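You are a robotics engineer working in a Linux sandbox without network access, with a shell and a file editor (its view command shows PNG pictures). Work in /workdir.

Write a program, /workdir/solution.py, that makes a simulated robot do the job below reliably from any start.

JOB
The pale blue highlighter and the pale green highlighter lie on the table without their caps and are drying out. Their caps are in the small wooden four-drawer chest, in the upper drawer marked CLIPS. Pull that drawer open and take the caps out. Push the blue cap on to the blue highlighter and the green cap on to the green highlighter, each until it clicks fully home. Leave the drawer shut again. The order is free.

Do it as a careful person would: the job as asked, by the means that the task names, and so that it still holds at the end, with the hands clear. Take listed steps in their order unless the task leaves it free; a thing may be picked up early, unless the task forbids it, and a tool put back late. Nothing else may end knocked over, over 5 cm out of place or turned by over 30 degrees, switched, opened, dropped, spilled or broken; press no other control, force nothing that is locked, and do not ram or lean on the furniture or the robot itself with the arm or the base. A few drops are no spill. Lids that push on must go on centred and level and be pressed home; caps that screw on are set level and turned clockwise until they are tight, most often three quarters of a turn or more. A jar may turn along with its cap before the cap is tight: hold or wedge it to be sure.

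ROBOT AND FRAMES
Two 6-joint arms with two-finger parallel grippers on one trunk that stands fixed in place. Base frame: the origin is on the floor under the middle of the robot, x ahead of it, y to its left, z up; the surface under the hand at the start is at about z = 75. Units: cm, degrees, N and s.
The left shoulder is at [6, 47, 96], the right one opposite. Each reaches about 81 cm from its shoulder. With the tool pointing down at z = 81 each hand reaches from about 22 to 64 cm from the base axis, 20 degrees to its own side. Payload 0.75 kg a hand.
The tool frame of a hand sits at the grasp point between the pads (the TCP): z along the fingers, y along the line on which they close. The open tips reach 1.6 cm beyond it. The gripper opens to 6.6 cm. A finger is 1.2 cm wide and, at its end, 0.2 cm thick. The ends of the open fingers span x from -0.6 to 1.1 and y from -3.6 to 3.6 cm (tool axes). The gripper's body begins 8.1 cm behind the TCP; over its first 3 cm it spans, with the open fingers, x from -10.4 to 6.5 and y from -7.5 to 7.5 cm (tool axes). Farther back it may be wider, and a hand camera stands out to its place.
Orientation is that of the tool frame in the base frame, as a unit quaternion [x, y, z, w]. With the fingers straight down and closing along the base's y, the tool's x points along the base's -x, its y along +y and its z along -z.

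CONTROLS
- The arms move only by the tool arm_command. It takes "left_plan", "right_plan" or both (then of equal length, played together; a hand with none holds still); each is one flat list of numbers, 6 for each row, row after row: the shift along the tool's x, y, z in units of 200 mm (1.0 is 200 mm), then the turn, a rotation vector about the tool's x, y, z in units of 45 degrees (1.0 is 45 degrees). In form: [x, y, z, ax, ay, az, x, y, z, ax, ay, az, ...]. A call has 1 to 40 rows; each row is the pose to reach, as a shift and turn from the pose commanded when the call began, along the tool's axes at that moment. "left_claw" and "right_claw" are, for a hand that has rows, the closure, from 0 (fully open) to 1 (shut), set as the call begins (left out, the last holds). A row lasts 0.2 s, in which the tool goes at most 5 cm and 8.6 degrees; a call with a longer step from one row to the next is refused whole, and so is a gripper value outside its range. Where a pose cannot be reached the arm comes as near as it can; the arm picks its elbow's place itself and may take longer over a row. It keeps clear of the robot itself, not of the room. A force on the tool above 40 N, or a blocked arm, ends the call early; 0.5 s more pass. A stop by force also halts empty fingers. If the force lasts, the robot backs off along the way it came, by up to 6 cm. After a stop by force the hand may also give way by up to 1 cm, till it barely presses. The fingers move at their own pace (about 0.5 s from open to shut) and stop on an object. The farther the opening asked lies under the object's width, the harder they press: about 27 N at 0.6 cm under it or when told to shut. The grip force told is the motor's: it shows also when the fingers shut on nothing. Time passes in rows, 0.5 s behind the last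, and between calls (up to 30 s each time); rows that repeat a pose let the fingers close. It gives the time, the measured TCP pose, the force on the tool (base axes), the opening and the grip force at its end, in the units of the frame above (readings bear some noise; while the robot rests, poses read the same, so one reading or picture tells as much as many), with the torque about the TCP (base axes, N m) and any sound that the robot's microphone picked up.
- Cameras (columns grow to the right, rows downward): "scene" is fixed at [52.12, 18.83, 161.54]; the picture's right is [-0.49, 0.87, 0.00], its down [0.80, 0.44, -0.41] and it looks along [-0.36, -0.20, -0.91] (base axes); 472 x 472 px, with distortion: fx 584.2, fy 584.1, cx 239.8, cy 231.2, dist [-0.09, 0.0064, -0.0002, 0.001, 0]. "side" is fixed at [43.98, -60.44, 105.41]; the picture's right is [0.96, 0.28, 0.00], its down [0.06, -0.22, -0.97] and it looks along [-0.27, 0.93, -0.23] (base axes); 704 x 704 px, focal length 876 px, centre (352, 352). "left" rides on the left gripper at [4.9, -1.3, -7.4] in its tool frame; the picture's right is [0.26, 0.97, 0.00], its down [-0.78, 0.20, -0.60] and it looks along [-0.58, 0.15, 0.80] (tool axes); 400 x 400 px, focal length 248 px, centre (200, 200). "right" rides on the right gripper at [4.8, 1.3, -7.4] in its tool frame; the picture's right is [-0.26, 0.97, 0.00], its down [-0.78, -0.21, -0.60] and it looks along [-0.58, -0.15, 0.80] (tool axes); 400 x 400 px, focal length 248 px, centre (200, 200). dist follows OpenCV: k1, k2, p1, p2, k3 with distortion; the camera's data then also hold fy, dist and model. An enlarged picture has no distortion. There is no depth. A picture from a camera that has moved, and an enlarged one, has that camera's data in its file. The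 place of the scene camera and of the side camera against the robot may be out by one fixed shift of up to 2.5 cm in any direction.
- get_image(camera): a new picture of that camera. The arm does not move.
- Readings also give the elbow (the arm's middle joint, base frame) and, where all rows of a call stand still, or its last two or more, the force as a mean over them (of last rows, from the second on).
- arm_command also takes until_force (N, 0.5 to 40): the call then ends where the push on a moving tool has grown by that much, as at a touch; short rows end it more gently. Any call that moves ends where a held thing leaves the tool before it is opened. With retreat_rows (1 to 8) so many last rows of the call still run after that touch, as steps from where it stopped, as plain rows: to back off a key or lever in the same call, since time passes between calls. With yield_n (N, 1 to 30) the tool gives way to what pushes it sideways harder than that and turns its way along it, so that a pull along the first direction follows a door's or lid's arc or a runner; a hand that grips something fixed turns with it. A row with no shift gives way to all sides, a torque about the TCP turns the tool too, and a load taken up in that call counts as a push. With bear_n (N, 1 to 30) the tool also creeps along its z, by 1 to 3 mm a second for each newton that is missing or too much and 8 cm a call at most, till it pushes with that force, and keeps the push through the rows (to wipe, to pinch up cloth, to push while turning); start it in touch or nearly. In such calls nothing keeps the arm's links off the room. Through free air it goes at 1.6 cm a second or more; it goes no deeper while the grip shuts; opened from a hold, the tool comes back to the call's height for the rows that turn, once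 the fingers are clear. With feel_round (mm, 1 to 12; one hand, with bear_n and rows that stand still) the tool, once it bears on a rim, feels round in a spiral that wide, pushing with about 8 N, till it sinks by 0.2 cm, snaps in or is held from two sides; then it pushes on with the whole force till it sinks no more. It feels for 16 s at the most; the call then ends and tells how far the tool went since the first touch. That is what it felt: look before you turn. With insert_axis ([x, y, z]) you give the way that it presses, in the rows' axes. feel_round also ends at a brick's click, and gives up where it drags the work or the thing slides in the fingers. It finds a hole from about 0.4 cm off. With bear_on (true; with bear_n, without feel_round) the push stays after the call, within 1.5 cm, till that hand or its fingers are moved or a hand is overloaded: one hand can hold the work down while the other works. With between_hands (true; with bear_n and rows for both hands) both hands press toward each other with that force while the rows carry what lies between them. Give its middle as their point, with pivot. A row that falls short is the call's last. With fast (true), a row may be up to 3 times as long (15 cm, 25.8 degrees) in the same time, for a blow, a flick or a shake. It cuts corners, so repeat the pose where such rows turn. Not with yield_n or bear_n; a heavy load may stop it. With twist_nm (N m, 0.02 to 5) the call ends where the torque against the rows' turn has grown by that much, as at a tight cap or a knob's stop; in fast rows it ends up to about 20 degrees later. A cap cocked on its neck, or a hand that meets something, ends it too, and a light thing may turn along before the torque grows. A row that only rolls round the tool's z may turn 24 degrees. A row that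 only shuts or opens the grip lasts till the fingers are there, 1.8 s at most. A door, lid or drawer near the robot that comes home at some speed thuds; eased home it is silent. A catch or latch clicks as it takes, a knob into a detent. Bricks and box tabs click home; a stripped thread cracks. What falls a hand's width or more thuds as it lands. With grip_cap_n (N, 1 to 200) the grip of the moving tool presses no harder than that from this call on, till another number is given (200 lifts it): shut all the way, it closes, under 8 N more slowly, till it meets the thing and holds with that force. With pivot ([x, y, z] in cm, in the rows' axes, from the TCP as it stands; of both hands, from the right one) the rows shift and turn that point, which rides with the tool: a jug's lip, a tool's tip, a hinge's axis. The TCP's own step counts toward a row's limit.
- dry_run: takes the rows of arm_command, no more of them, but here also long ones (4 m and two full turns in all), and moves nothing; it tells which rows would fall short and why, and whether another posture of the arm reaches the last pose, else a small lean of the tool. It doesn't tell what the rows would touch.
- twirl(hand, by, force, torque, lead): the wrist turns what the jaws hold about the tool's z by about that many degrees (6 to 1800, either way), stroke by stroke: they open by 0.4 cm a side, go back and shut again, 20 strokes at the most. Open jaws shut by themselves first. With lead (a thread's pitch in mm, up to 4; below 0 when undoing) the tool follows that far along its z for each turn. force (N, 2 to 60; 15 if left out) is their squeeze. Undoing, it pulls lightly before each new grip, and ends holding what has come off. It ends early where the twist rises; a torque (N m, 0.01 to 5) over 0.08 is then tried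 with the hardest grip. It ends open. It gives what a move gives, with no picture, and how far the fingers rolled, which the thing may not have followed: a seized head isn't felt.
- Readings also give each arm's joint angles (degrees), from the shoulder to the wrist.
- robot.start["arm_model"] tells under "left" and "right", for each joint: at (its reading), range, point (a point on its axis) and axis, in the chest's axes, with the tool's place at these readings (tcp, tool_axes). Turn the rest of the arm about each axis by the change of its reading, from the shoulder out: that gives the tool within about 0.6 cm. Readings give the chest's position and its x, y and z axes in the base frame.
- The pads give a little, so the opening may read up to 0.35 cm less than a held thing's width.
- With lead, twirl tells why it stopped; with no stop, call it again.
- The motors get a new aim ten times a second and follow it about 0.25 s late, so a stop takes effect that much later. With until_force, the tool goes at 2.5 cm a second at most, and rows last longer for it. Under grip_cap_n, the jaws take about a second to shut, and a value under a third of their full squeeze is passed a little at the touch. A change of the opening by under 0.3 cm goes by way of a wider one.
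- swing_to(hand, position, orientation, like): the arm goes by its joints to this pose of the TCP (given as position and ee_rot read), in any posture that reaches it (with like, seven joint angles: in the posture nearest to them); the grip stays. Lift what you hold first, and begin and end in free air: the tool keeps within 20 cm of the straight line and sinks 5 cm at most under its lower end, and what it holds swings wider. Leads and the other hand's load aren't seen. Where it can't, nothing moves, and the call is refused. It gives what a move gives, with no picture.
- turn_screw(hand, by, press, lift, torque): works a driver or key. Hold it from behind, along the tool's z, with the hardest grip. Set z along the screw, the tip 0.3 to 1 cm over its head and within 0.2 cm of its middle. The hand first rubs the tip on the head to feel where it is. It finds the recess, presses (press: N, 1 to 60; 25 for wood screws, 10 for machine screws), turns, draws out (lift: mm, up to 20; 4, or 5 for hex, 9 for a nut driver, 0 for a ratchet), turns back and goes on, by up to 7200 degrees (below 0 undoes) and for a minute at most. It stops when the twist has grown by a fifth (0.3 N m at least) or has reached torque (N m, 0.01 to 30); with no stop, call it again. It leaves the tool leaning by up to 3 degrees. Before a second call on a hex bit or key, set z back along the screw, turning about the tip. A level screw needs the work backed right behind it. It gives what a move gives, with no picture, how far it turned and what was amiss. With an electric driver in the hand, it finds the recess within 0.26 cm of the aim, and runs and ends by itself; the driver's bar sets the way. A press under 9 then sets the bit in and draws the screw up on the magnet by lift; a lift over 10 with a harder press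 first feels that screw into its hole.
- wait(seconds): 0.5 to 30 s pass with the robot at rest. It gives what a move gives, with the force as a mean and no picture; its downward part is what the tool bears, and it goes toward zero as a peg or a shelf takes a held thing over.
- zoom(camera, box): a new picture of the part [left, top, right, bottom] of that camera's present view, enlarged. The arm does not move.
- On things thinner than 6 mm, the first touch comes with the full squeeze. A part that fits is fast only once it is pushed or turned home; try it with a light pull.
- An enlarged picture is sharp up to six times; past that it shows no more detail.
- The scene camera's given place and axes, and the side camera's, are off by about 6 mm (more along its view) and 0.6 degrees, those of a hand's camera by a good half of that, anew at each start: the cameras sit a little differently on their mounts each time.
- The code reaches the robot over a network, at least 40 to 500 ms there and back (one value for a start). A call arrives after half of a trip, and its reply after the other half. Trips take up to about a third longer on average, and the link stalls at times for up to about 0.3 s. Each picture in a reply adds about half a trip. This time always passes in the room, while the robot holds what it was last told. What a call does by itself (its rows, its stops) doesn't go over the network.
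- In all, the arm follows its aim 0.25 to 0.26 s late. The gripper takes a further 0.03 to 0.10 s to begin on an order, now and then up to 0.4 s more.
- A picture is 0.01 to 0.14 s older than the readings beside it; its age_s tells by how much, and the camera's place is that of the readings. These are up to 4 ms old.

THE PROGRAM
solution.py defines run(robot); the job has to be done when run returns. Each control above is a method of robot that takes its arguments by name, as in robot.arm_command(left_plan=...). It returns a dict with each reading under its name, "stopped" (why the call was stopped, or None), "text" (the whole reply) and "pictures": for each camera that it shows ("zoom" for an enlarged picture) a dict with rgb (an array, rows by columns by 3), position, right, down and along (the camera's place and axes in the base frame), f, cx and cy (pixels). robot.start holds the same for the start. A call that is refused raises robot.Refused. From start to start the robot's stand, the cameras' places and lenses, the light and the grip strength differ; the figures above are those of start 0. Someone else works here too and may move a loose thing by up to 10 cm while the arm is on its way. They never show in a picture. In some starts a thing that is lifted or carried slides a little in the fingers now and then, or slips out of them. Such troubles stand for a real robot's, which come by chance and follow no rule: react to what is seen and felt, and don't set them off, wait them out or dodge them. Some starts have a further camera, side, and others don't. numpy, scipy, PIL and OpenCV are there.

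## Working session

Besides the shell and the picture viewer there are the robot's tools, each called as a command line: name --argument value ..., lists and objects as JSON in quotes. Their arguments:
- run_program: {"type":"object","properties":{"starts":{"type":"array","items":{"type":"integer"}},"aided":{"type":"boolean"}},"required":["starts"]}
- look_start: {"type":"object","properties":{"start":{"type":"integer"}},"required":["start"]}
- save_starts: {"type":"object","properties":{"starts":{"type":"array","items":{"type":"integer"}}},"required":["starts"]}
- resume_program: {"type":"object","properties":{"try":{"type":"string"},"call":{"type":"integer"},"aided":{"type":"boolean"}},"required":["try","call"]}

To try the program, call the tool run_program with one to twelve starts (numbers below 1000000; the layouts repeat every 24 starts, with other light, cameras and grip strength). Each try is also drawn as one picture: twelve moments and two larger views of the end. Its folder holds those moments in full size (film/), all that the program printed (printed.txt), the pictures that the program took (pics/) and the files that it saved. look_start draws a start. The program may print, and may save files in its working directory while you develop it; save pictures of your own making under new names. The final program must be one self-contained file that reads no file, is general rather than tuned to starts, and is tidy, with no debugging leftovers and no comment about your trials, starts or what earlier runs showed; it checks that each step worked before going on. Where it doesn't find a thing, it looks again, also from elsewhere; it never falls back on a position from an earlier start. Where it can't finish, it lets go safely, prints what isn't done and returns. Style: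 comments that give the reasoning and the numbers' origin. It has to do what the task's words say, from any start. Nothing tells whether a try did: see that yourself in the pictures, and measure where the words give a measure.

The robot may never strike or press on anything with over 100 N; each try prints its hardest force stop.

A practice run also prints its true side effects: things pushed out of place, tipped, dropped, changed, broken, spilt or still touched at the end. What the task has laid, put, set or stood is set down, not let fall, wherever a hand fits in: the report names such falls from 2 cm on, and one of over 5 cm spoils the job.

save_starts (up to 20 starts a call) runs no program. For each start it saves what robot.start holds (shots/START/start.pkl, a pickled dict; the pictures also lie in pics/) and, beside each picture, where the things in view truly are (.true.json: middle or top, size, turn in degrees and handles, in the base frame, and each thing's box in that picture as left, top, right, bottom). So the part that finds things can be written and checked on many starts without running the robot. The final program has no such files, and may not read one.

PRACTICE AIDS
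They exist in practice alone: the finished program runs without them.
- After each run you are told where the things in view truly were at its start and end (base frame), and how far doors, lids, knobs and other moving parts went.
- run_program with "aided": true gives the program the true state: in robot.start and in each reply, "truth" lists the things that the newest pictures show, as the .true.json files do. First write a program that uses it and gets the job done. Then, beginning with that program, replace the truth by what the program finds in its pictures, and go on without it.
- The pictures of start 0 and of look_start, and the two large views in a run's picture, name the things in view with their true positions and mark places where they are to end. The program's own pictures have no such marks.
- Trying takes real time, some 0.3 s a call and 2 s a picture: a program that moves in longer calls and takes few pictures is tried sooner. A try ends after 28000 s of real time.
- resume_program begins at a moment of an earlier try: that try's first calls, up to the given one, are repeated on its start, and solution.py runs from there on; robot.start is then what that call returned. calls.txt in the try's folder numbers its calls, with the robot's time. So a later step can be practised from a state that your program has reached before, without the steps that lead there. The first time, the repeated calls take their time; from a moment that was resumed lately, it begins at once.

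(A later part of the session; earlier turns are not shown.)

View /workdir/pics/all_scene_0.png

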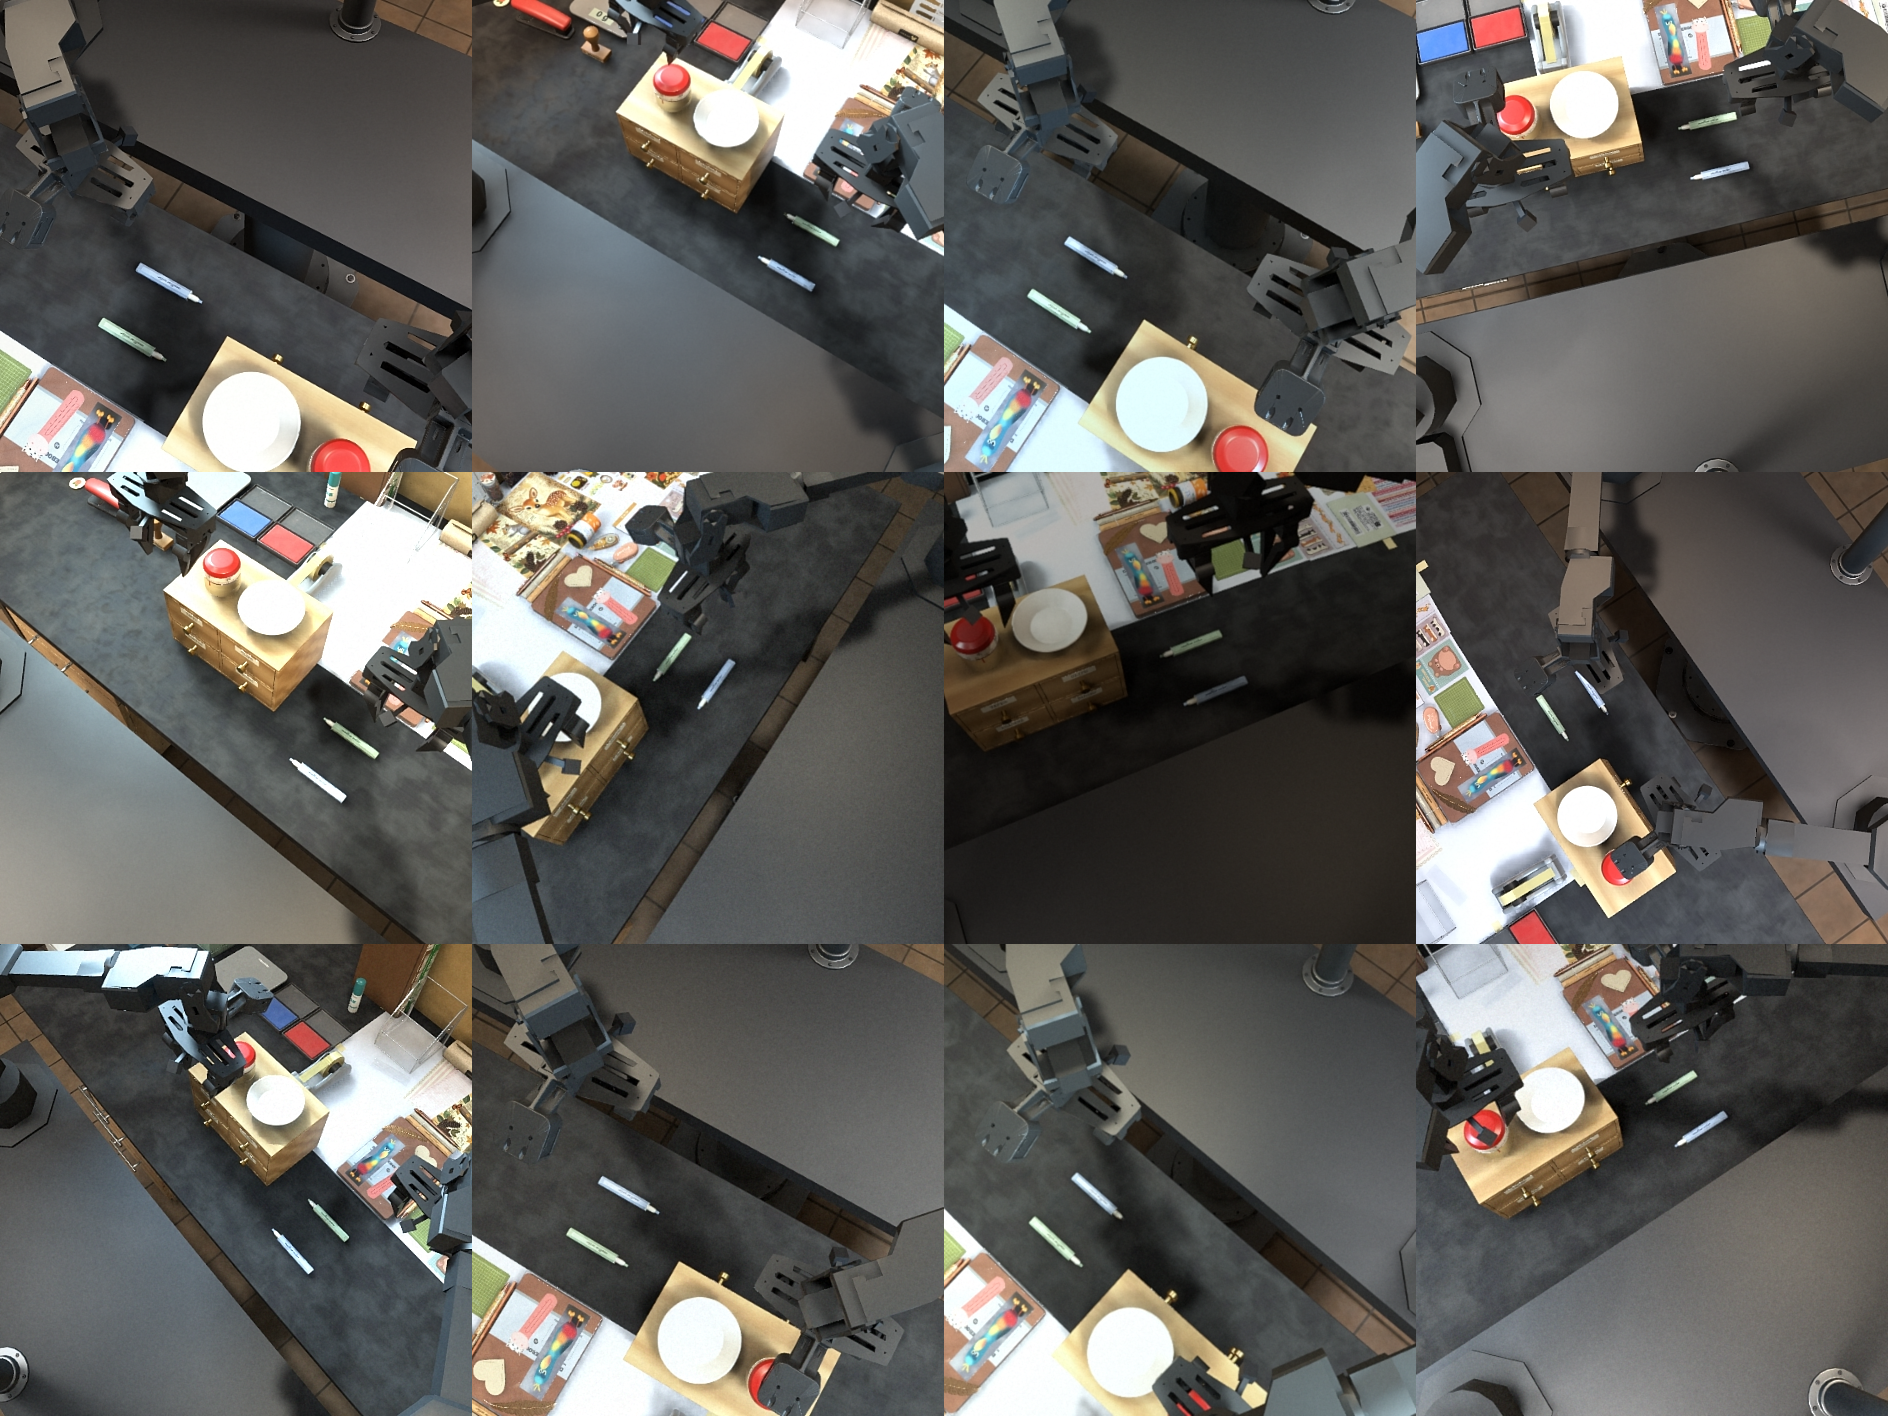

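```bash
cd /workdir; python3 -c "
from PIL import Image
for cam in ['side','left','right']:
  for k in range(1):
    W=Image.new('RGB',(4*400,3*400))
    for i in range(12):
        s=k*12+i
        W.paste(Image.open(f'shots/{s}/pics/000_{cam}.png').resize((400,400)),((i%4)*400,(i//4)*400))
    W.save(f'pics/all_{cam}_{k}.png')
import pickle
for s in range(24):
    d=pickle.load(open(f'shots/{s}/start.pkl','rb'))
    p=d['pictures']['side']; print(s,p['position'],p['along'],p['f'],p['rgb'].shape)
"
```

```text
0 [ 43.98 -60.44 105.41] [-0.272   0.9341 -0.2312] 876.3 (704, 704, 3)
1 [  40.22 -100.36  112.27] [-0.1858  0.9601 -0.2092] 967.1 (704, 704, 3)
2 [ 32.92 -99.02 128.  ] [-0.0199  0.9372 -0.3483] 967.1 (704, 704, 3)
3 [  5.38 -67.22 118.88] [ 0.2764  0.8837 -0.3778] 894.3 (704, 704, 3)
4 [ 36.29 -64.53 117.69] [-0.1664  0.9036 -0.3947] 912.4 (704, 704, 3)
5 [ 50.51 -57.41 113.24] [-0.3478  0.8706 -0.348 ] 851.5 (704, 704, 3)
6 [ 40.91 -65.83 105.14] [-0.2846  0.932  -0.2245] 918.7 (704, 704, 3)
7 [ 18.6  -67.33 108.6 ] [ 0.1749  0.9525 -0.2495] 923.6 (704, 704, 3)
8 [ 33.61 -77.57 104.27] [-0.1092  0.9755 -0.1912] 967.1 (704, 704, 3)
9 [  38.45 -102.3   111.45] [-0.121   0.973  -0.1965] 967.1 (704, 704, 3)
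10 [ 45.45 -59.36 110.12] [-0.2873  0.9096 -0.3001] 866.0 (704, 704, 3)
11 [  22.77 -100.16  123.79] [ 0.0113  0.9512 -0.3084] 967.1 (704, 704, 3)
12 [ 14.57 -66.41 108.01] [ 0.2308  0.943  -0.24  ] 900.2 (704, 704, 3)
13 [ 40.31 -68.37 120.05] [-0.1894  0.8842 -0.427 ] 910.4 (704, 704, 3)
14 [ 23.1  -65.63 118.95] [ 0.0313  0.9191 -0.3928] 967.1 (704, 704, 3)
15 [ 51.27 -58.26 110.34] [-0.359   0.8822 -0.3048] 860.1 (704, 704, 3)
16 [ 21.6  -70.67 103.57] [-0.0125  0.9831 -0.1828] 967.1 (704, 704, 3)
17 [  7.6  -61.91 119.31] [ 0.4169  0.8297 -0.3712] 967.1 (704, 704, 3)
18 [ 47.59 -72.12 107.89] [-0.295   0.9202 -0.2574] 967.1 (704, 704, 3)
19 [ 52.5  -61.44 115.75] [-0.358   0.8542 -0.3771] 889.6 (704, 704, 3)
20 [ 38.39 -58.43 115.23] [-0.2085  0.9043 -0.3725] 889.3 (704, 704, 3)
21 [ 19.92 -63.94 120.01] [ 5.000e-04  9.102e-01 -4.143e-01] 944.8 (704, 704, 3)
22 [ 39.37 -68.   106.06] [-0.1287  0.9646 -0.2302] 954.0 (704, 704, 3)
23 [ 28.84 -70.67 120.72] [-0.0526  0.9072 -0.4174] 954.8 (704, 704, 3)
```

View /workdir/pics/all_side_0.png

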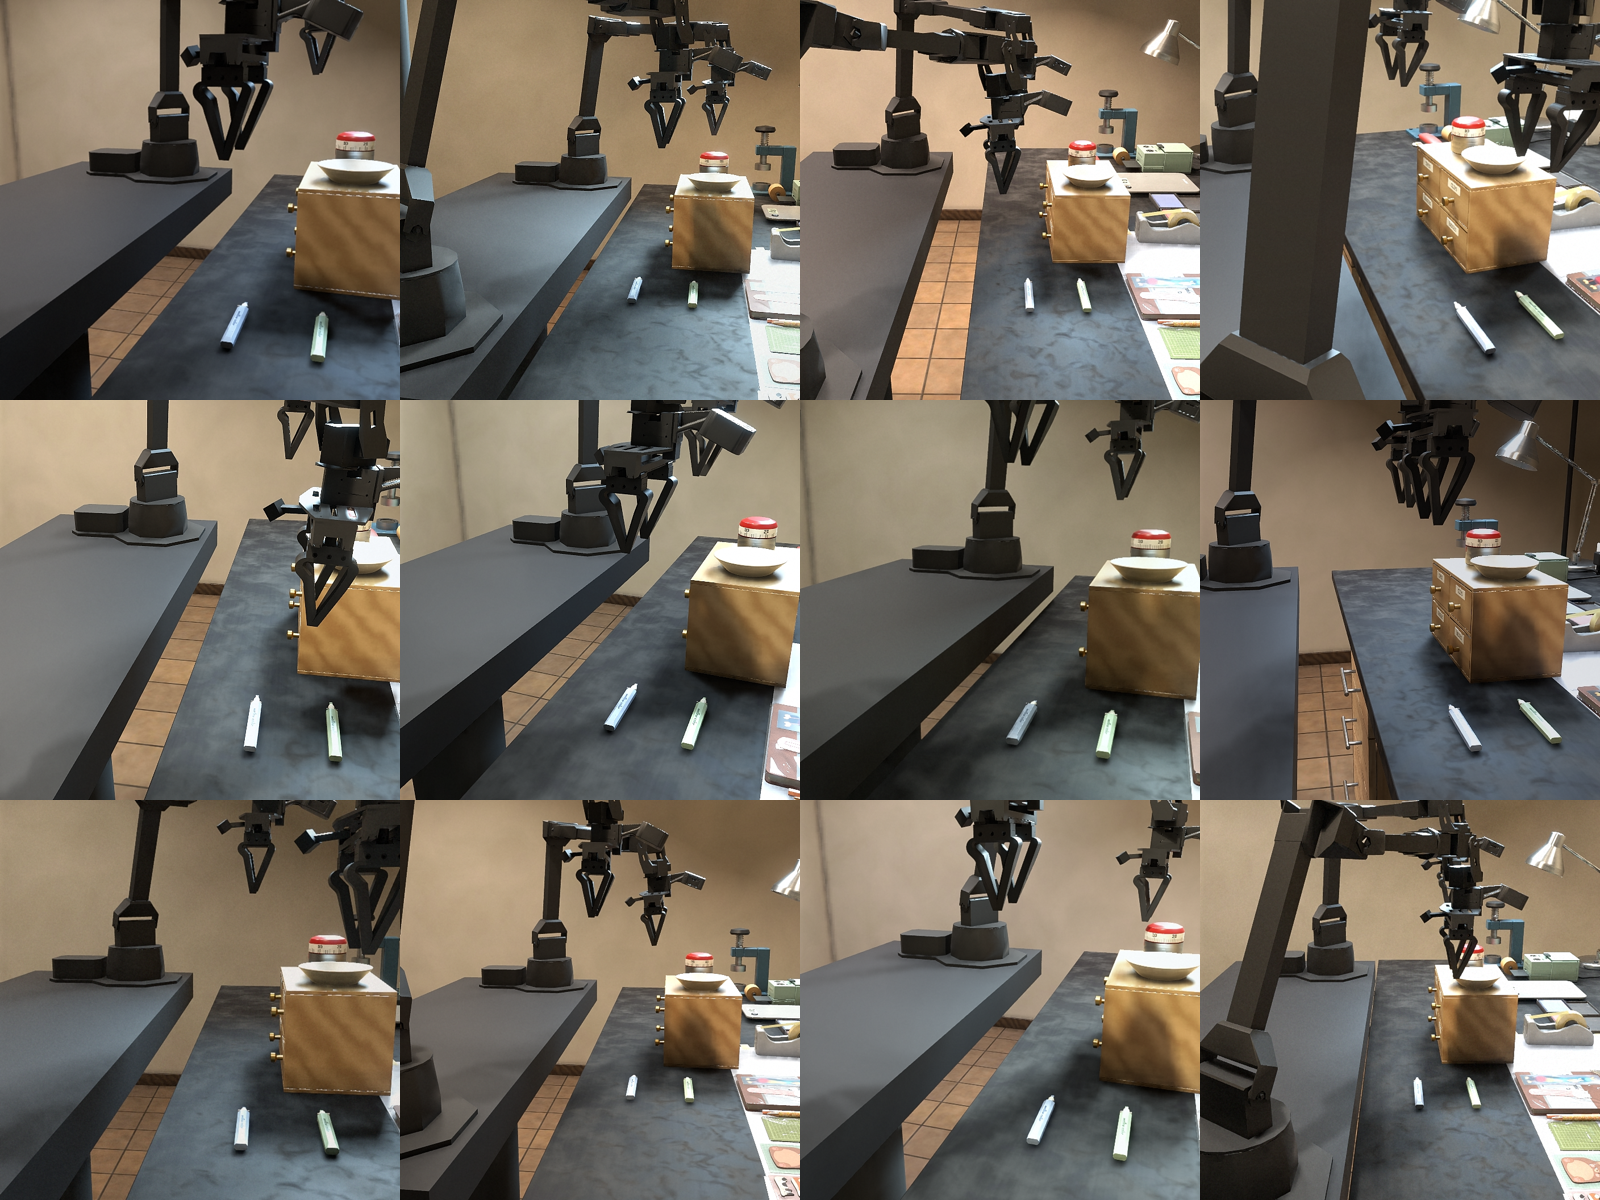

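View /workdir/pics/all_right_0.png

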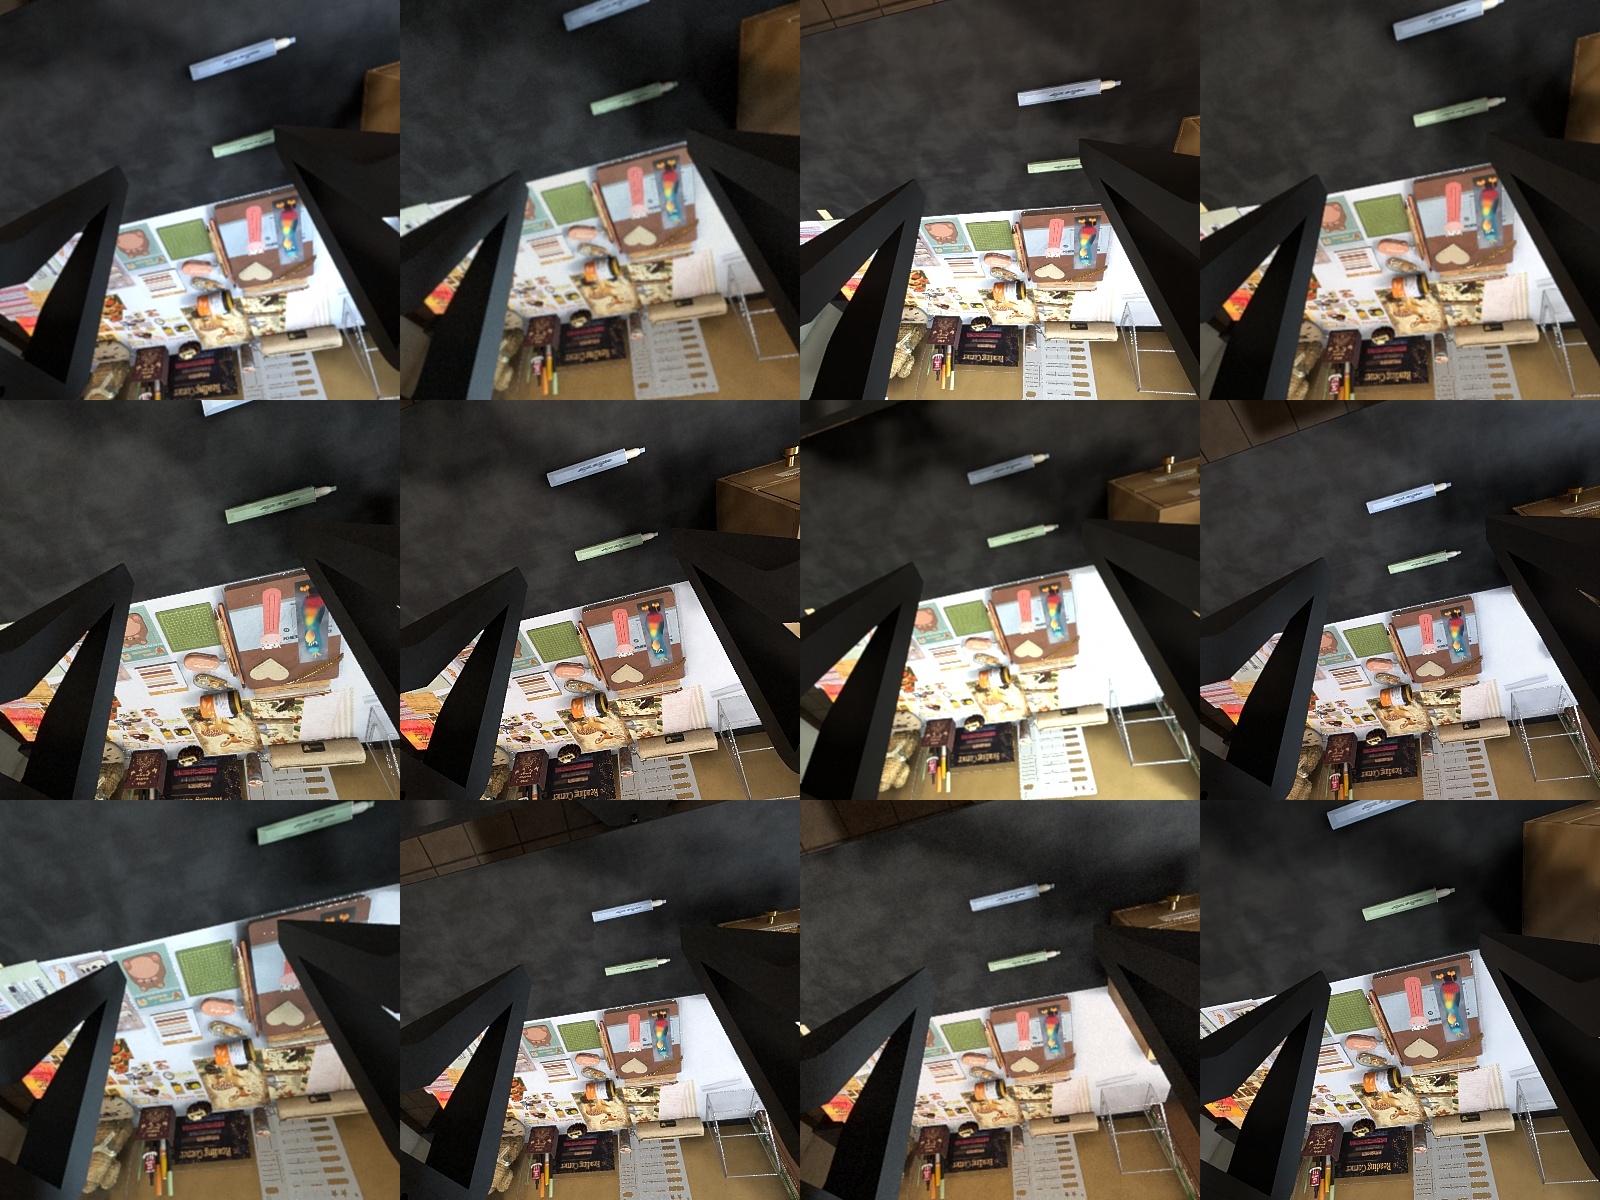

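```bash
mkdir -p /workdir/dev; cd /workdir/dev; cat > lib0.py <<'E'
import numpy as np, cv2, pickle, time, os
from scipy.spatial.transform import Rotation as Rot
np.set_printoptions(precision=2, suppress=True, linewidth=200)
DOWN = np.array([[-1.,0,0],[0,1,0],[0,0,-1]])
def rz(a): return Rot.from_euler('z',a,degrees=True).as_matrix()
def ry(a): return Rot.from_euler('y',a,degrees=True).as_matrix()
def rx(a): return Rot.from_euler('x',a,degrees=True).as_matrix()
def ori(yaw=0,lean=0): return rz(yaw)@ry(-lean)@DOWN
def rv(R): return Rot.from_matrix(R).as_rotvec(degrees=True)
class Bot:
    def __init__(s,robot):
        s.r=robot; s.last=robot.start; s.cmd={}; s.log=[]
        for h in('left','right'): s.cmd[h]=s.pose(h)
    def pose(s,h):
        return np.array(s.last[h+'_position'],float),Rot.from_quat(s.last[h+'_ee_rot']).as_matrix()
    def rows(s,h,p,R,n):
        p0,R0=s.cmd[h]
        d=R0.T@(np.array(p,float)-p0); w=rv(R0.T@R)
        return [np.r_[d*k/n/20,w*k/n/45] for k in range(1,n+1)]
    def go(s,h,p,R=None,claw=None,step=3.,hold=1,show=True,**kw):
        p0,R0=s.cmd[h]
        if R is None: R=R0
        p=np.array(p,float)
        n=int(max(1,np.ceil(np.linalg.norm(p-p0)/step),np.ceil(np.linalg.norm(rv(R0.T@R))/7)))
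        rows=s.rows(h,p,R,n); rows+= [rows[-1]]*hold
        a={h+'_plan':[float(x) for r in rows for x in r]}
        if claw is not None: a[h+'_claw']=claw
        s.last=s.r.arm_command(**a,**kw); s.cmd[h]=(p,R)
        if show: s.show(h)
        return s.last
    def show(s,h):
        q,Q=s.pose(h); p,R=s.cmd[h]; L=s.last
        print(f"t={L['time']:.1f}",h,'cmd',p,'err',q-p,'rot',rv(Q@R.T),'F',L[h+'_contact_force'],'open',L[h+'_opening'],L[h+'_grasp_force'],L['stopped'],list(L.get('pictures',{})), L.get('sound'))
    def pic(s,cam,box=None,name=None):
        r=s.r.get_image(camera=cam) if box is None else s.r.zoom(camera=cam,box=box)
        s.log.append((name,cam,box,r))
        return r
    def dump(s):
        pickle.dump(s.log,open('log.pkl','wb'))
def find(r,name): return [t for t in r.get('truth',[]) if name in t['name']]
E
cat > e1.py <<'E'
def run(robot):
    b=Bot(robot)
    print(os.getcwd(), os.path.exists('/workdir/dev/lib0.py'))
    print([m for m in dir(robot) if not m.startswith('_')])
    print(type(robot.start['truth']), str(robot.start['truth'])[:300])
    k=np.array(find(robot.start,'clips')[0]['handles'][0])
    r=b.go('left',[30,38,108],ori())
    print(r['text']); print(r.keys())
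    b.go('right',k+[-9,0,10],ori(0,30),claw=0.3)
    r=b.pic('right'); print(r['text'][:600]); print(r.keys())
    b.go('right',k+[-4,0,4],ori(0,30))
    r=b.pic('right')
    r=b.pic('right',[100,50,300,250]); print(r['text'][:600]); print({k:v for k,v in r['pictures']['zoom'].items() if k!='rgb'}, r['pictures']['zoom']['rgb'].shape)
    r=b.pic('side')
    r=b.pic('side',[420,250,620,450])
    b.go('right',[33,-4.3,90],ori(90,0))
    b.pic('right')
    b.go('right',[33,-4.3,80],ori(90,0))
    b.pic('right')
    r=b.pic('right',[100,50,300,250])
    r=b.pic('side',[340,470,500,630])
    b.dump()
E
cat lib0.py e1.py > ../solution.py
```

```text
(no output)
```

run_program --starts '[0]' --aided true

```text
start 0: the program ran to its end; ended at 12 s after 14 calls; force stops 0; side effects: none; picture: runs/004_start0/film.png
truly, at the start (base frame, cm): clips drawer middle [44.7, 15.7, 85.0], slid to 0.03 (shut 0.0, open 11.0); highlighter middle [33.0, -4.3, 75.6], turned -90.0 degrees; highlighter middle [43.0, -4.3, 75.6], turned -90.0 degrees; dial middle [46.0, 27.2, 94.8], turned to 0.0 degrees (shut 0.0, open 355.0); timer middle [46.0, 27.2, 91.7], turned -90.0 degrees; trinket dish middle [46.0, 16.8, 91.2], turned -90.0 degrees; tapes drawer middle [44.7, 27.9, 85.0], slid to 0.04 (shut 0.0, open 11.0); desk chest middle [46.0, 21.7, 82.5], turned -90.0 degrees; erasers drawer middle [44.8, 27.8, 77.8], slid to 0.0 (shut 0.0, open 11.0); badges drawer middle [44.8, 15.6, 77.8], slid to 0.0 (shut 0.0, open 11.0); zebra bookmark middle [58.3, -7.1, 76.5], turned -90.0 degrees; wrapped craft mat middle [58.1, -18.9, 75.1], turned -91.0 degrees; bird bookmark middle [60.2, -1.5, 76.5], turned -90.0 degrees; glitter pen middle [61.8, -14.2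, 75.6], turned 180.0 degrees; wrapped notebook middle [62.4, -5.1, 75.8], turned -90.0 degrees; bear sticky note pack middle [57.6, -28.0, 75.2], turned -90.0 degrees
truly, at the end (base frame, cm): clips drawer middle [44.7, 15.7, 85.0], slid to 0.03 (shut 0.0, open 11.0); highlighter middle [33.0, -4.3, 75.6], turned -90.0 degrees; highlighter middle [43.0, -4.3, 75.6], turned -90.0 degrees; dial middle [46.0, 27.2, 94.8], turned to 0.0 degrees (shut 0.0, open 355.0); timer middle [46.0, 27.2, 91.7], turned -90.0 degrees; zebra bookmark middle [58.3, -7.1, 76.5], turned -90.0 degrees; wrapped craft mat middle [58.1, -18.9, 75.1], turned -91.0 degrees; tapes drawer middle [44.7, 27.9, 85.0], slid to 0.04 (shut 0.0, open 11.0); bird bookmark middle [60.2, -1.5, 76.5], turned -90.0 degrees; badges drawer middle [44.8, 15.6, 77.8], slid to 0.0 (shut 0.0, open 11.0); glitter pen middle [61.8, -14.2, 75.6], turned 180.0 degrees; wrapped notebook middle [62.4, -5.1, 75.8], turned -90.0 degrees; trinket dish middle [46.0, 16.8, 91.2], turned -90.0 degrees; pencil middle [64.2, -13.2, 75.4], turned -180.0 degrees; desk chest middle [46.0, 21.7, 82.5], turned -90.0 degrees; erasers drawer middle [44.8, 27.8, 77.8], slid to 0.0 (shut 0.0, open 11.0)
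truly, parts that move: clips drawer slides from 0 (shut) to 110 (open) mm: 0.3 at the start, 0.3 to 0.3 on the way, 0.3 at the end; dial turns from 0 (shut) to 355 (open) degrees: 0 at the start, 0 to 0 on the way, 0 at the end; tapes drawer slides from 0 (shut) to 110 (open) mm: 0.4 at the start, 0.4 to 0.4 on the way, 0.4 at the end; erasers drawer slides from 0 (shut) to 110 (open) mm: 0 at the start, 0 to 0 on the way, 0 at the end; badges drawer slides from 0 (shut) to 110 (open) mm: 0 at the start, 0 to 0 on the way, 0 at the end
fused', 'start']
<class 'list'> [{'name': 'clips drawer', 'centre': [44.7, 15.7, 85.0], 'handles': [[36.9, 15.7, 85.5]], 'moves': 'slides', 'axis': [-1.0, 0.0, 0.0], 'now': 0.03, 'shut_open': [0.0, 11.0]}, {'name': 'highlighter', 'centre': [33.0, -4.3, 75.6], 'size': [1.2, 1.5, 11.3], 'yaw': -90.0, 'tilt': 90, 'foot_top_z': [75.0,
t=1.6 left cmd [ 30.  38. 108.] err [ 0.32 -0.17 -0.38] rot [ 0.    0.34 -0.11] F [12.6, -5.2, 6.2] open 6.59 0.1 None [] None
time: 1.6
left_position: [30.32, 37.83, 107.62]
left_ee_rot: [0.001, 1.0, 0.0, -0.003]
left_contact_force: [12.6, -5.2, 6.2]
left_ft_torque: [-0.09, -0.28, 0.06]
left_opening: 6.59
left_grasp_force: 0.1
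left_joint angles: [20.6, -18.5, 0.0, 106.1, 0.1, 92.7, 20.5]
left_elbow: [2.39, 48.41, 126.33]
right_position: [33.93, -9.96, 98.5]
right_ee_rot: [-0.001, 1.0, -0.006, -0.004]
right_contact_force: [-4.2, -4.9, -3.7]
right_ft_torque: [0.31, -0.27, -0.01]
right_opening: 6.59
right_grasp_force: 0.1
right_joint angles: [53.0, 22.2, 0.0, 73.7, 0.0, 85.1, 52.8]
right_elbow: [16.1, -33.5, 121.5]
left joints allow a turn about the tool's z of: [190.0, -150.0]
chest position: [-0.01, 0.0, 96.0]
chest axes: [[1.0, 0.0, 0.0], [0.0, 1.0, 0.0], [0.0, 0.0, 1.0]]
dict_keys(['stopped', 'text', 'time', 'left_position', 'left_ee_rot', 'left_contact_force', 'left_ft_torque', 'left_opening', 'left_grasp_force', 'left_joint angles', 'left_elbow', 'right_position', 'right_ee_rot', 'right_contact_force', 'right_ft_torque', 'right_opening', 'right_grasp_force', 'right_joint angles', 'right_elbow', "left joints allow a turn about the tool's z of", 'chest position', 'chest axes', 'truth', 'pictures'])
t=3.7 right cmd [27.9 15.7 95.5] err [ 1.74 -7.7   1.11] rot [ 0.17  8.91 -0.19] F [-3.5, -10.5, 0.5] open 4.59 0.0 None [] None
taken
dict_keys(['stopped', 'text', 'taken', 'truth', 'pictures'])
t=5.3 right cmd [32.9 15.7 89.5] err [ 0.71 -7.56  0.8 ] rot [0.22 8.57 0.06] F [0.3, 1.4, 5.1] open 4.59 0.0 None [] None
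2.00 times; it has an f, cx and cy of its own
{'position': array([26.25,  9.3 , 95.33]), 'right': array([0.24, 0.97, 0.1 ]), 'down': array([ 0.5 , -0.21,  0.84]), 'along': array([ 0.83, -0.15, -0.54]), 'f': 495.6, 'cx': 200.0, 'cy': 300.0, 'age_s': 0.017} (400, 400, 3)
t=9.7 right cmd [33.  -4.3 90. ] err [ 0.91 -7.55 -0.89] rot [-0.97  9.9  -0.24] F [11.0, 14.1, -3.7] open 4.59 0.0 None [] None
t=11.6 right cmd [33.  -4.3 80. ] err [-0.29 -7.41  1.04] rot [ 0.65  8.6  -0.16] F [3.4, 2.9, 6.7] open 4.59 0.0 None [] None
```

```bash
cd /workdir; ls runs/004_start0 runs/004_start0/pics; cat runs/004_start0/calls.txt | cut -c1-300; head -3 runs/004_start0/printed.txt | cut -c1-400
cat > dev/mont.py <<'E'
import sys,glob
from PIL import Image,ImageDraw
def mont(files,out,cols=4,size=400):
    rows=(len(files)+cols-1)//cols
    W=Image.new('RGB',(min(cols,len(files))*size,rows*size))
    for i,f in enumerate(files):
        im=Image.open(f).convert('RGB'); im.thumbnail((size,size)) if max(im.size)>size else None
        if max(im.size)<size:
            s=size/max(im.size); im=im.resize((int(im.size[0]*s),int(im.size[1]*s)),Image.BICUBIC)
        ImageDraw.Draw(im).text((2,2),f.split('/')[-1][:-4],fill=(255,255,0))
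        W.paste(im,((i%cols)*size,(i//cols)*size))
    W.save(out)
if __name__=='__main__':
    cols,size=int(sys.argv[1]),int(sys.argv[2])
    mont(sys.argv[3:],'/workdir/pics/m.png',cols,size)
E
python3 dev/mont.py 4 400 $(ls runs/004_start0/pics/*.png | grep -v 000_)
```

```text
runs/004_start0:
calls.txt
film
film.png
log.pkl
pics
printed.txt
solution.py

runs/004_start0/pics:
000_left.json
000_left.png
000_right.json
000_right.png
000_scene.json
000_scene.png
000_side.json
000_side.png
003_right.json
003_right.png
006_right.json
006_right.png
007_zoom.json
007_zoom.png
008_side.json
008_side.png
009_zoom.json
009_zoom.png
011_right.json
011_right.png
014_right.json
014_right.png
015_zoom.json
015_zoom.png
016_zoom.json
016_zoom.png
1 1.6 s arm_command
2 3.7 s arm_command
3 3.9 s get_image
4 5.3 s arm_command
5 5.5 s get_image
6 5.6 s zoom
7 5.8 s get_image
8 6.0 s zoom
9 9.7 s arm_command
10 9.9 s get_image
11 11.6 s arm_command
12 11.7 s get_image
13 11.9 s zoom
14 12.1 s zoom
/workdir/runs/004_start0 True
['Refused', 'start']
<class 'list'> [{'name': 'clips drawer', 'centre': [44.7, 15.7, 85.0], 'handles': [[36.9, 15.7, 85.5]], 'moves': 'slides', 'axis': [-1.0, 0.0, 0.0], 'now': 0.03, 'shut_open': [0.0, 11.0]}, {'name': 'highlighter', 'centre': [33.0, -4.3, 75.6], 'size': [1.2, 1.5, 11.3], 'yaw': -90.0, 'tilt': 90, 'foot_top_z': [75.0,
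```

View /workdir/pics/m.png

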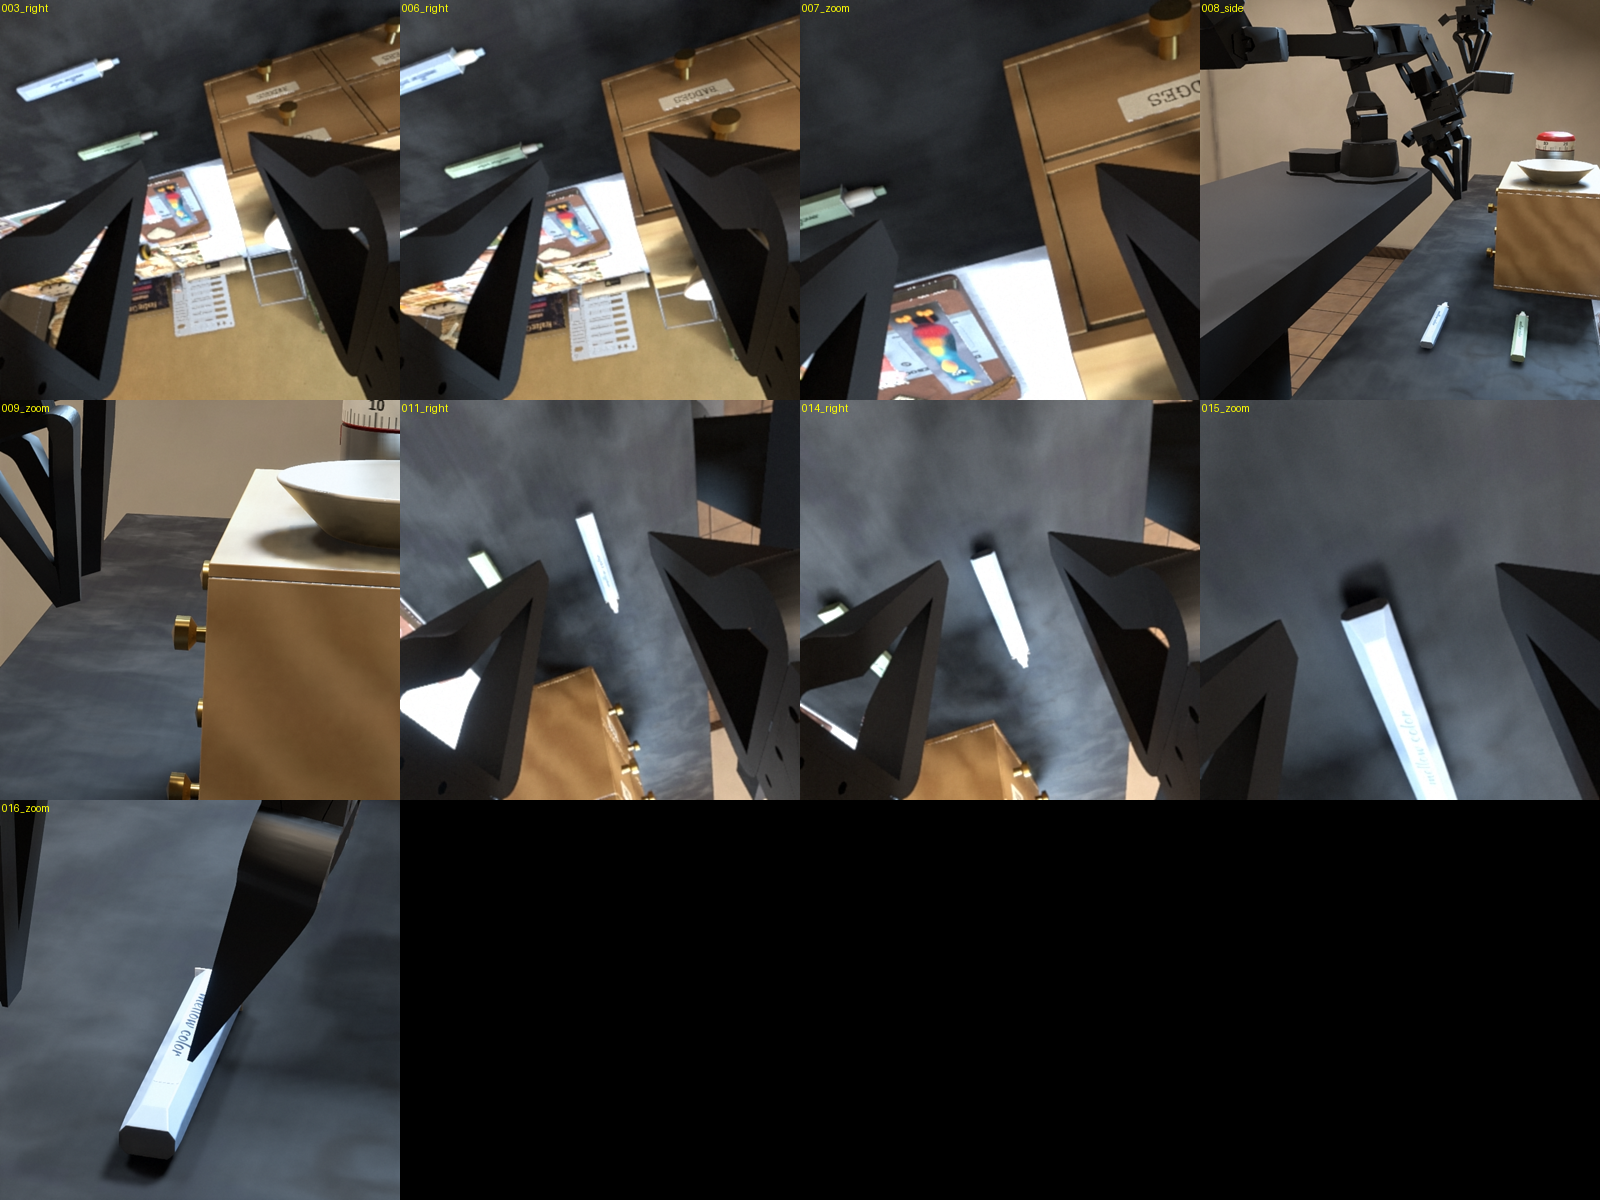

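```bash
cd /workdir/dev; cat > e2.py <<'E'
def run(robot):
    b=Bot(robot)
    k=np.array(find(robot.start,'clips')[0]['handles'][0])
    b.go('left',k+[-9,5,18],ori(0,10),claw=0.4)
    b.go('left',k+[-9,0,8],ori(0,30))
    b.pic('left')
    b.go('left',k+[-3,0,3],ori(0,30))
    b.pic('left')
    b.pic('side',[400,250,600,450])
    b.go('left',k+[-0.3,0,0.5],ori(0,30),step=1)
    b.pic('left')
    b.pic('side',[400,250,600,450])
    b.go('left',k+[-0.3,0,0.5],claw=1,hold=4)
    b.pic('left')
    for d in (3,6,9,10.5):
        r=b.go('left',k+[-0.3-d,0,0.5],step=1)
        print(find(r,'clips'))
    b.pic('left'); b.pic('side')
    b.go('left',b.cmd['left'][0],claw=0.4,hold=3)
    b.go('left',b.cmd['left'][0]+[-1,0,6])
    r=b.pic('left')
    b.go('left',k+[-6,0,12],ori(0,0))
    r=b.pic('left'); print(r['truth'])
    r=b.pic('left',[100,0,300,200])
    b.go('left',k+[-2,0,12],ori(0,0))
    r=b.pic('left'); 
    r=b.pic('scene'); 
    b.dump()
E
cat lib0.py e2.py > ../solution.py
```

```text
(no output)
```

run_program --starts '[0]' --aided true

```text
start 0: the program ran to its end; ended at 23 s after 26 calls; force stops 0; side effects: none; picture: runs/005_start0/film.png
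truly, at the start (base frame, cm): clips drawer middle [44.7, 15.7, 85.0], slid to 0.03 (shut 0.0, open 11.0); highlighter middle [33.0, -4.3, 75.6], turned -90.0 degrees; highlighter middle [43.0, -4.3, 75.6], turned -90.0 degrees; dial middle [46.0, 27.2, 94.8], turned to 0.0 degrees (shut 0.0, open 355.0); timer middle [46.0, 27.2, 91.7], turned -90.0 degrees; trinket dish middle [46.0, 16.8, 91.2], turned -90.0 degrees; tapes drawer middle [44.7, 27.9, 85.0], slid to 0.04 (shut 0.0, open 11.0); desk chest middle [46.0, 21.7, 82.5], turned -90.0 degrees; erasers drawer middle [44.8, 27.8, 77.8], slid to 0.0 (shut 0.0, open 11.0); badges drawer middle [44.8, 15.6, 77.8], slid to 0.0 (shut 0.0, open 11.0); zebra bookmark middle [58.3, -7.1, 76.5], turned -90.0 degrees; wrapped craft mat middle [58.1, -18.9, 75.1], turned -91.0 degrees; bird bookmark middle [60.2, -1.5, 76.5], turned -90.0 degrees; glitter pen middle [61.8, -14.2, 75.6], turned 180.0 degrees; wrapped notebook middle [62.4, -5.1, 75.8], turned -90.0 degrees; bear sticky note pack middle [57.6, -28.0, 75.2], turned -90.0 degrees
truly, at the end (base frame, cm): clips drawer middle [34.8, 14.6, 85.0], slid to 10.13 (shut 0.0, open 11.0); highlighter middle [33.0, -4.3, 75.6], turned -90.0 degrees; highlighter middle [43.0, -4.3, 75.6], turned -90.0 degrees; highlighter cap middle [36.0, 14.5, 85.0], turned -87.0 degrees; trinket dish middle [46.0, 16.2, 91.2], turned -87.0 degrees; highlighter cap middle [36.3, 10.3, 85.0], turned -87.0 degrees; dial middle [45.6, 26.6, 94.8], turned to 0.0 degrees (shut 0.0, open 355.0); timer middle [45.6, 26.6, 91.7], turned -88.0 degrees; tapes drawer middle [44.3, 27.2, 85.0], slid to 0.1 (shut 0.0, open 11.0); desk chest middle [45.8, 21.2, 82.5], turned -87.0 degrees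; badges drawer middle [45.0, 15.0, 77.8], slid to 0.0 (shut 0.0, open 11.0); erasers drawer middle [44.4, 27.2, 77.8], slid to 0.03 (shut 0.0, open 11.0); zebra bookmark middle [58.3, -7.1, 76.5], turned -90.0 degrees; wrapped craft mat middle [58.1, -18.9, 75.1], turned -91.0 degrees; bird bookmark middle [60.2, -1.5, 76.5], turned -90.0 degrees; glitter pen middle [61.8, -14.2, 75.6], turned 180.0 degrees
truly, parts that move: clips drawer slides from 0 (shut) to 110 (open) mm: 0.3 at the start, -0 to 101.3 on the way, 101.3 at the end; dial turns from 0 (shut) to 355 (open) degrees: 0 at the start, 0 to 0 on the way, 0 at the end; tapes drawer slides from 0 (shut) to 110 (open) mm: 0.4 at the start, 0.4 to 1 on the way, 1 at the end; erasers drawer slides from 0 (shut) to 110 (open) mm: 0 at the start, 0 to 0.3 on the way, 0.3 at the end; badges drawer slides from 0 (shut) to 110 (open) mm: 0 at the start, 0 to 0 on the way, 0 at the end
0.1 None [] None
[{'name': 'clips drawer', 'centre': [34.8, 14.6, 85.0], 'handles': [[27.0, 14.2, 85.5]], 'moves': 'slides', 'axis': [-1.0, -0.04, 0.0], 'now': 10.13, 'shut_open': [0.0, 11.0]}, {'name': 'highlighter', 'centre': [33.0, -4.3, 75.6], 'size': [1.2, 1.5, 11.3], 'yaw': -90.0, 'tilt': 90, 'foot_top_z': [75.0, 76.2]}, {'name': 'highlighter', 'centre': [43.0, -4.3, 75.6], 'size': [1.2, 1.5, 11.3], 'yaw': -90.0, 'tilt': 90, 'foot_top_z': [75.0, 76.2]}, {'name': 'highlighter cap', 'centre': [36.0, 14.5, 85.0], 'size': [1.2, 1.5, 3.6], 'yaw': -87.0, 'tilt': 0, 'foot_top_z': [83.2, 86.8]}, {'name': 'highlighter cap', 'centre': [36.3, 10.3, 85.0], 'size': [1.2, 1.5, 3.6], 'yaw': -87.0, 'tilt': 0, 'foot_top_z': [83.2, 86.8]}, {'name': 'trinket dish', 'centre': [46.0, 16.2, 91.2], 'size': [11.0, 11.0, 2.4], 'yaw': -87.0, 'tilt': 0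, 'foot_top_z': [90.0, 92.4]}, {'name': 'dial', 'centre': [45.6, 26.6, 94.8], 'moves': 'turns', 'axis': [0.0, 0.0, -1.0], 'pivot': [45.6, 26.6, 94.0], 'now': 0.0, 'shut_open': [0.0, 355.0]}, {'name': 'timer', 'centre': [45.6, 26.6, 91.7], 'size': [6.2, 6.2, 3.4], 'yaw': -88.0, 'tilt': 0, 'foot_top_z': [90.0, 93.5]}, {'name': 'tapes drawer', 'centre': [44.3, 27.2, 85.0], 'handles': [[36.5, 26.9, 85.5]], 'moves': 'slides', 'axis': [-1.0, -0.04, 0.0], 'now': 0.1, 'shut_open': [0.0, 11.0]}, {'name': 'desk chest', 'centre': [45.8, 21.2, 82.5], 'size': [25.0, 15.0, 15.0], 'yaw': -87.0, 'tilt': 0, 'foot_top_z': [75.0, 90.0]}, {'name': 'badges drawer', 'centre': [45.0, 15.0, 77.8], 'handles': [[37.1, 14.7, 78.3]], 'moves': 'slides', 'axis': [-1.0, -0.04, 0.0], 'now': 0.0, 'shut_open': [0.0, 11.0]}, {'name': 'erasers drawer', 'centre': [44.4, 27.2, 77.8], 'handles': [[36.6, 26.9, 78.3]], 'moves': 'slides', 'axis': [-1.0, -0.04, 0.0], 'now': 0.03, 'shut_open': [0.0, 11.0]}, {'name': 'zebra bookmark', 'centre': [58.3, -7.1, 76.5], 'size': [3.7, 10.8, 0.1], 'yaw': -90.0, 'tilt': 0, 'foot_top_z': [76.5, 76.6]}, {'name': 'wrapped craft mat', 'centre': [58.1, -18.9, 75.1], 'size': [8.3, 8.3, 0.2], 'yaw': -91.0, 'tilt': 0, 'foot_top_z': [75.0, 75.3]}, {'name': 'bird bookmark', 'centre': [60.2, -1.5, 76.5], 'size': [4.1, 15.1, 0.0], 'yaw': -90.0, 'tilt': 0, 'foot_top_z': [76.5, 76.5]}, {'name': 'glitter pen', 'centre': [61.8, -14.2, 75.6], 'size': [13.7, 1.1, 1.2], 'yaw': 180.0, 'tilt': 0, 'foot_top_z': [75.0, 76.3]}]
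t=22.5 left cmd [34.9 15.7 97.5] err [-0.2   0.25 -0.04] rot [ 0.11 -0.46 -0.11] F [-13.1, 13.0, -6.5] open 3.96 0.0 None [] None
```

```bash
cd /workdir; grep '^t=' runs/005_start0/printed.txt; python3 dev/mont.py 4 400 $(ls runs/005_start0/pics/*.png | grep -v 000_)
```

```text
t=2.0 left cmd [ 27.9  20.7 103.5] err [ 0.15 -0.12 -0.6 ] rot [ 1.04  0.24 -0.02] F [10.1, -12.1, 5.7] open 4.0 0.1 None [] None
t=3.6 left cmd [27.9 15.7 93.5] err [0.23 0.02 0.5 ] rot [-0.47 -0.74 -0.01] F [2.2, -3.3, 7.1] open 4.0 0.1 None [] None
t=5.2 left cmd [33.9 15.7 88.5] err [-0.08  0.33 -0.09] rot [ 0.22 -0.27  0.06] F [-8.3, 11.6, 1.8] open 4.0 0.0 None [] None
t=7.3 left cmd [36.6 15.7 86. ] err [-0.09  0.31  0.13] rot [ 0.22 -0.27  0.06] F [-9.6, 10.7, 2.6] open 4.0 0.2 None [] None
t=9.5 left cmd [36.6 15.7 86. ] err [0.19 0.58 0.11] rot [ 0.35 -0.27  0.92] F [-9.0, 12.9, 4.3] open 1.44 26.8 None [] None
t=11.1 left cmd [33.6 15.7 86. ] err [1.13 0.52 0.1 ] rot [ 0.34 -0.85  1.4 ] F [9.1, -1.7, 6.5] open 1.44 27.1 None [] None
t=12.7 left cmd [30.6 15.7 86. ] err [0.86 0.39 0.1 ] rot [ 0.23 -0.74  1.37] F [7.4, -3.5, 4.7] open 1.44 27.1 None [] None
t=14.2 left cmd [27.6 15.7 86. ] err [0.66 0.26 0.1 ] rot [ 0.21 -0.74  1.  ] F [7.0, -6.6, 3.1] open 1.44 26.7 None [] None
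t=15.4 left cmd [26.1 15.7 86. ] err [0.74 0.23 0.11] rot [ 0.12 -0.85  0.86] F [5.6, -5.0, 3.4] open 1.44 27.3 None [] None
t=17.4 left cmd [26.1 15.7 86. ] err [0.35 0.02 0.07] rot [ 0.27 -0.85  0.31] F [1.4, -4.5, 1.3] open 3.96 0.1 None [] None
t=18.8 left cmd [25.1 15.7 92. ] err [ 0.08  0.58 -1.14] rot [ 2.11 -0.27  0.09] F [1.1, 1.0, -10.4] open 3.96 0.1 None [] None
t=20.9 left cmd [30.9 15.7 97.5] err [-0.11  0.23 -0.03] rot [ 0.23 -0.57 -0.11] F [-10.6, 13.9, -6.3] open 3.96 0.1 None [] None
t=22.5 left cmd [34.9 15.7 97.5] err [-0.2   0.25 -0.04] rot [ 0.11 -0.46 -0.11] F [-13.1, 13.0, -6.5] open 3.96 0.0 None [] None
```

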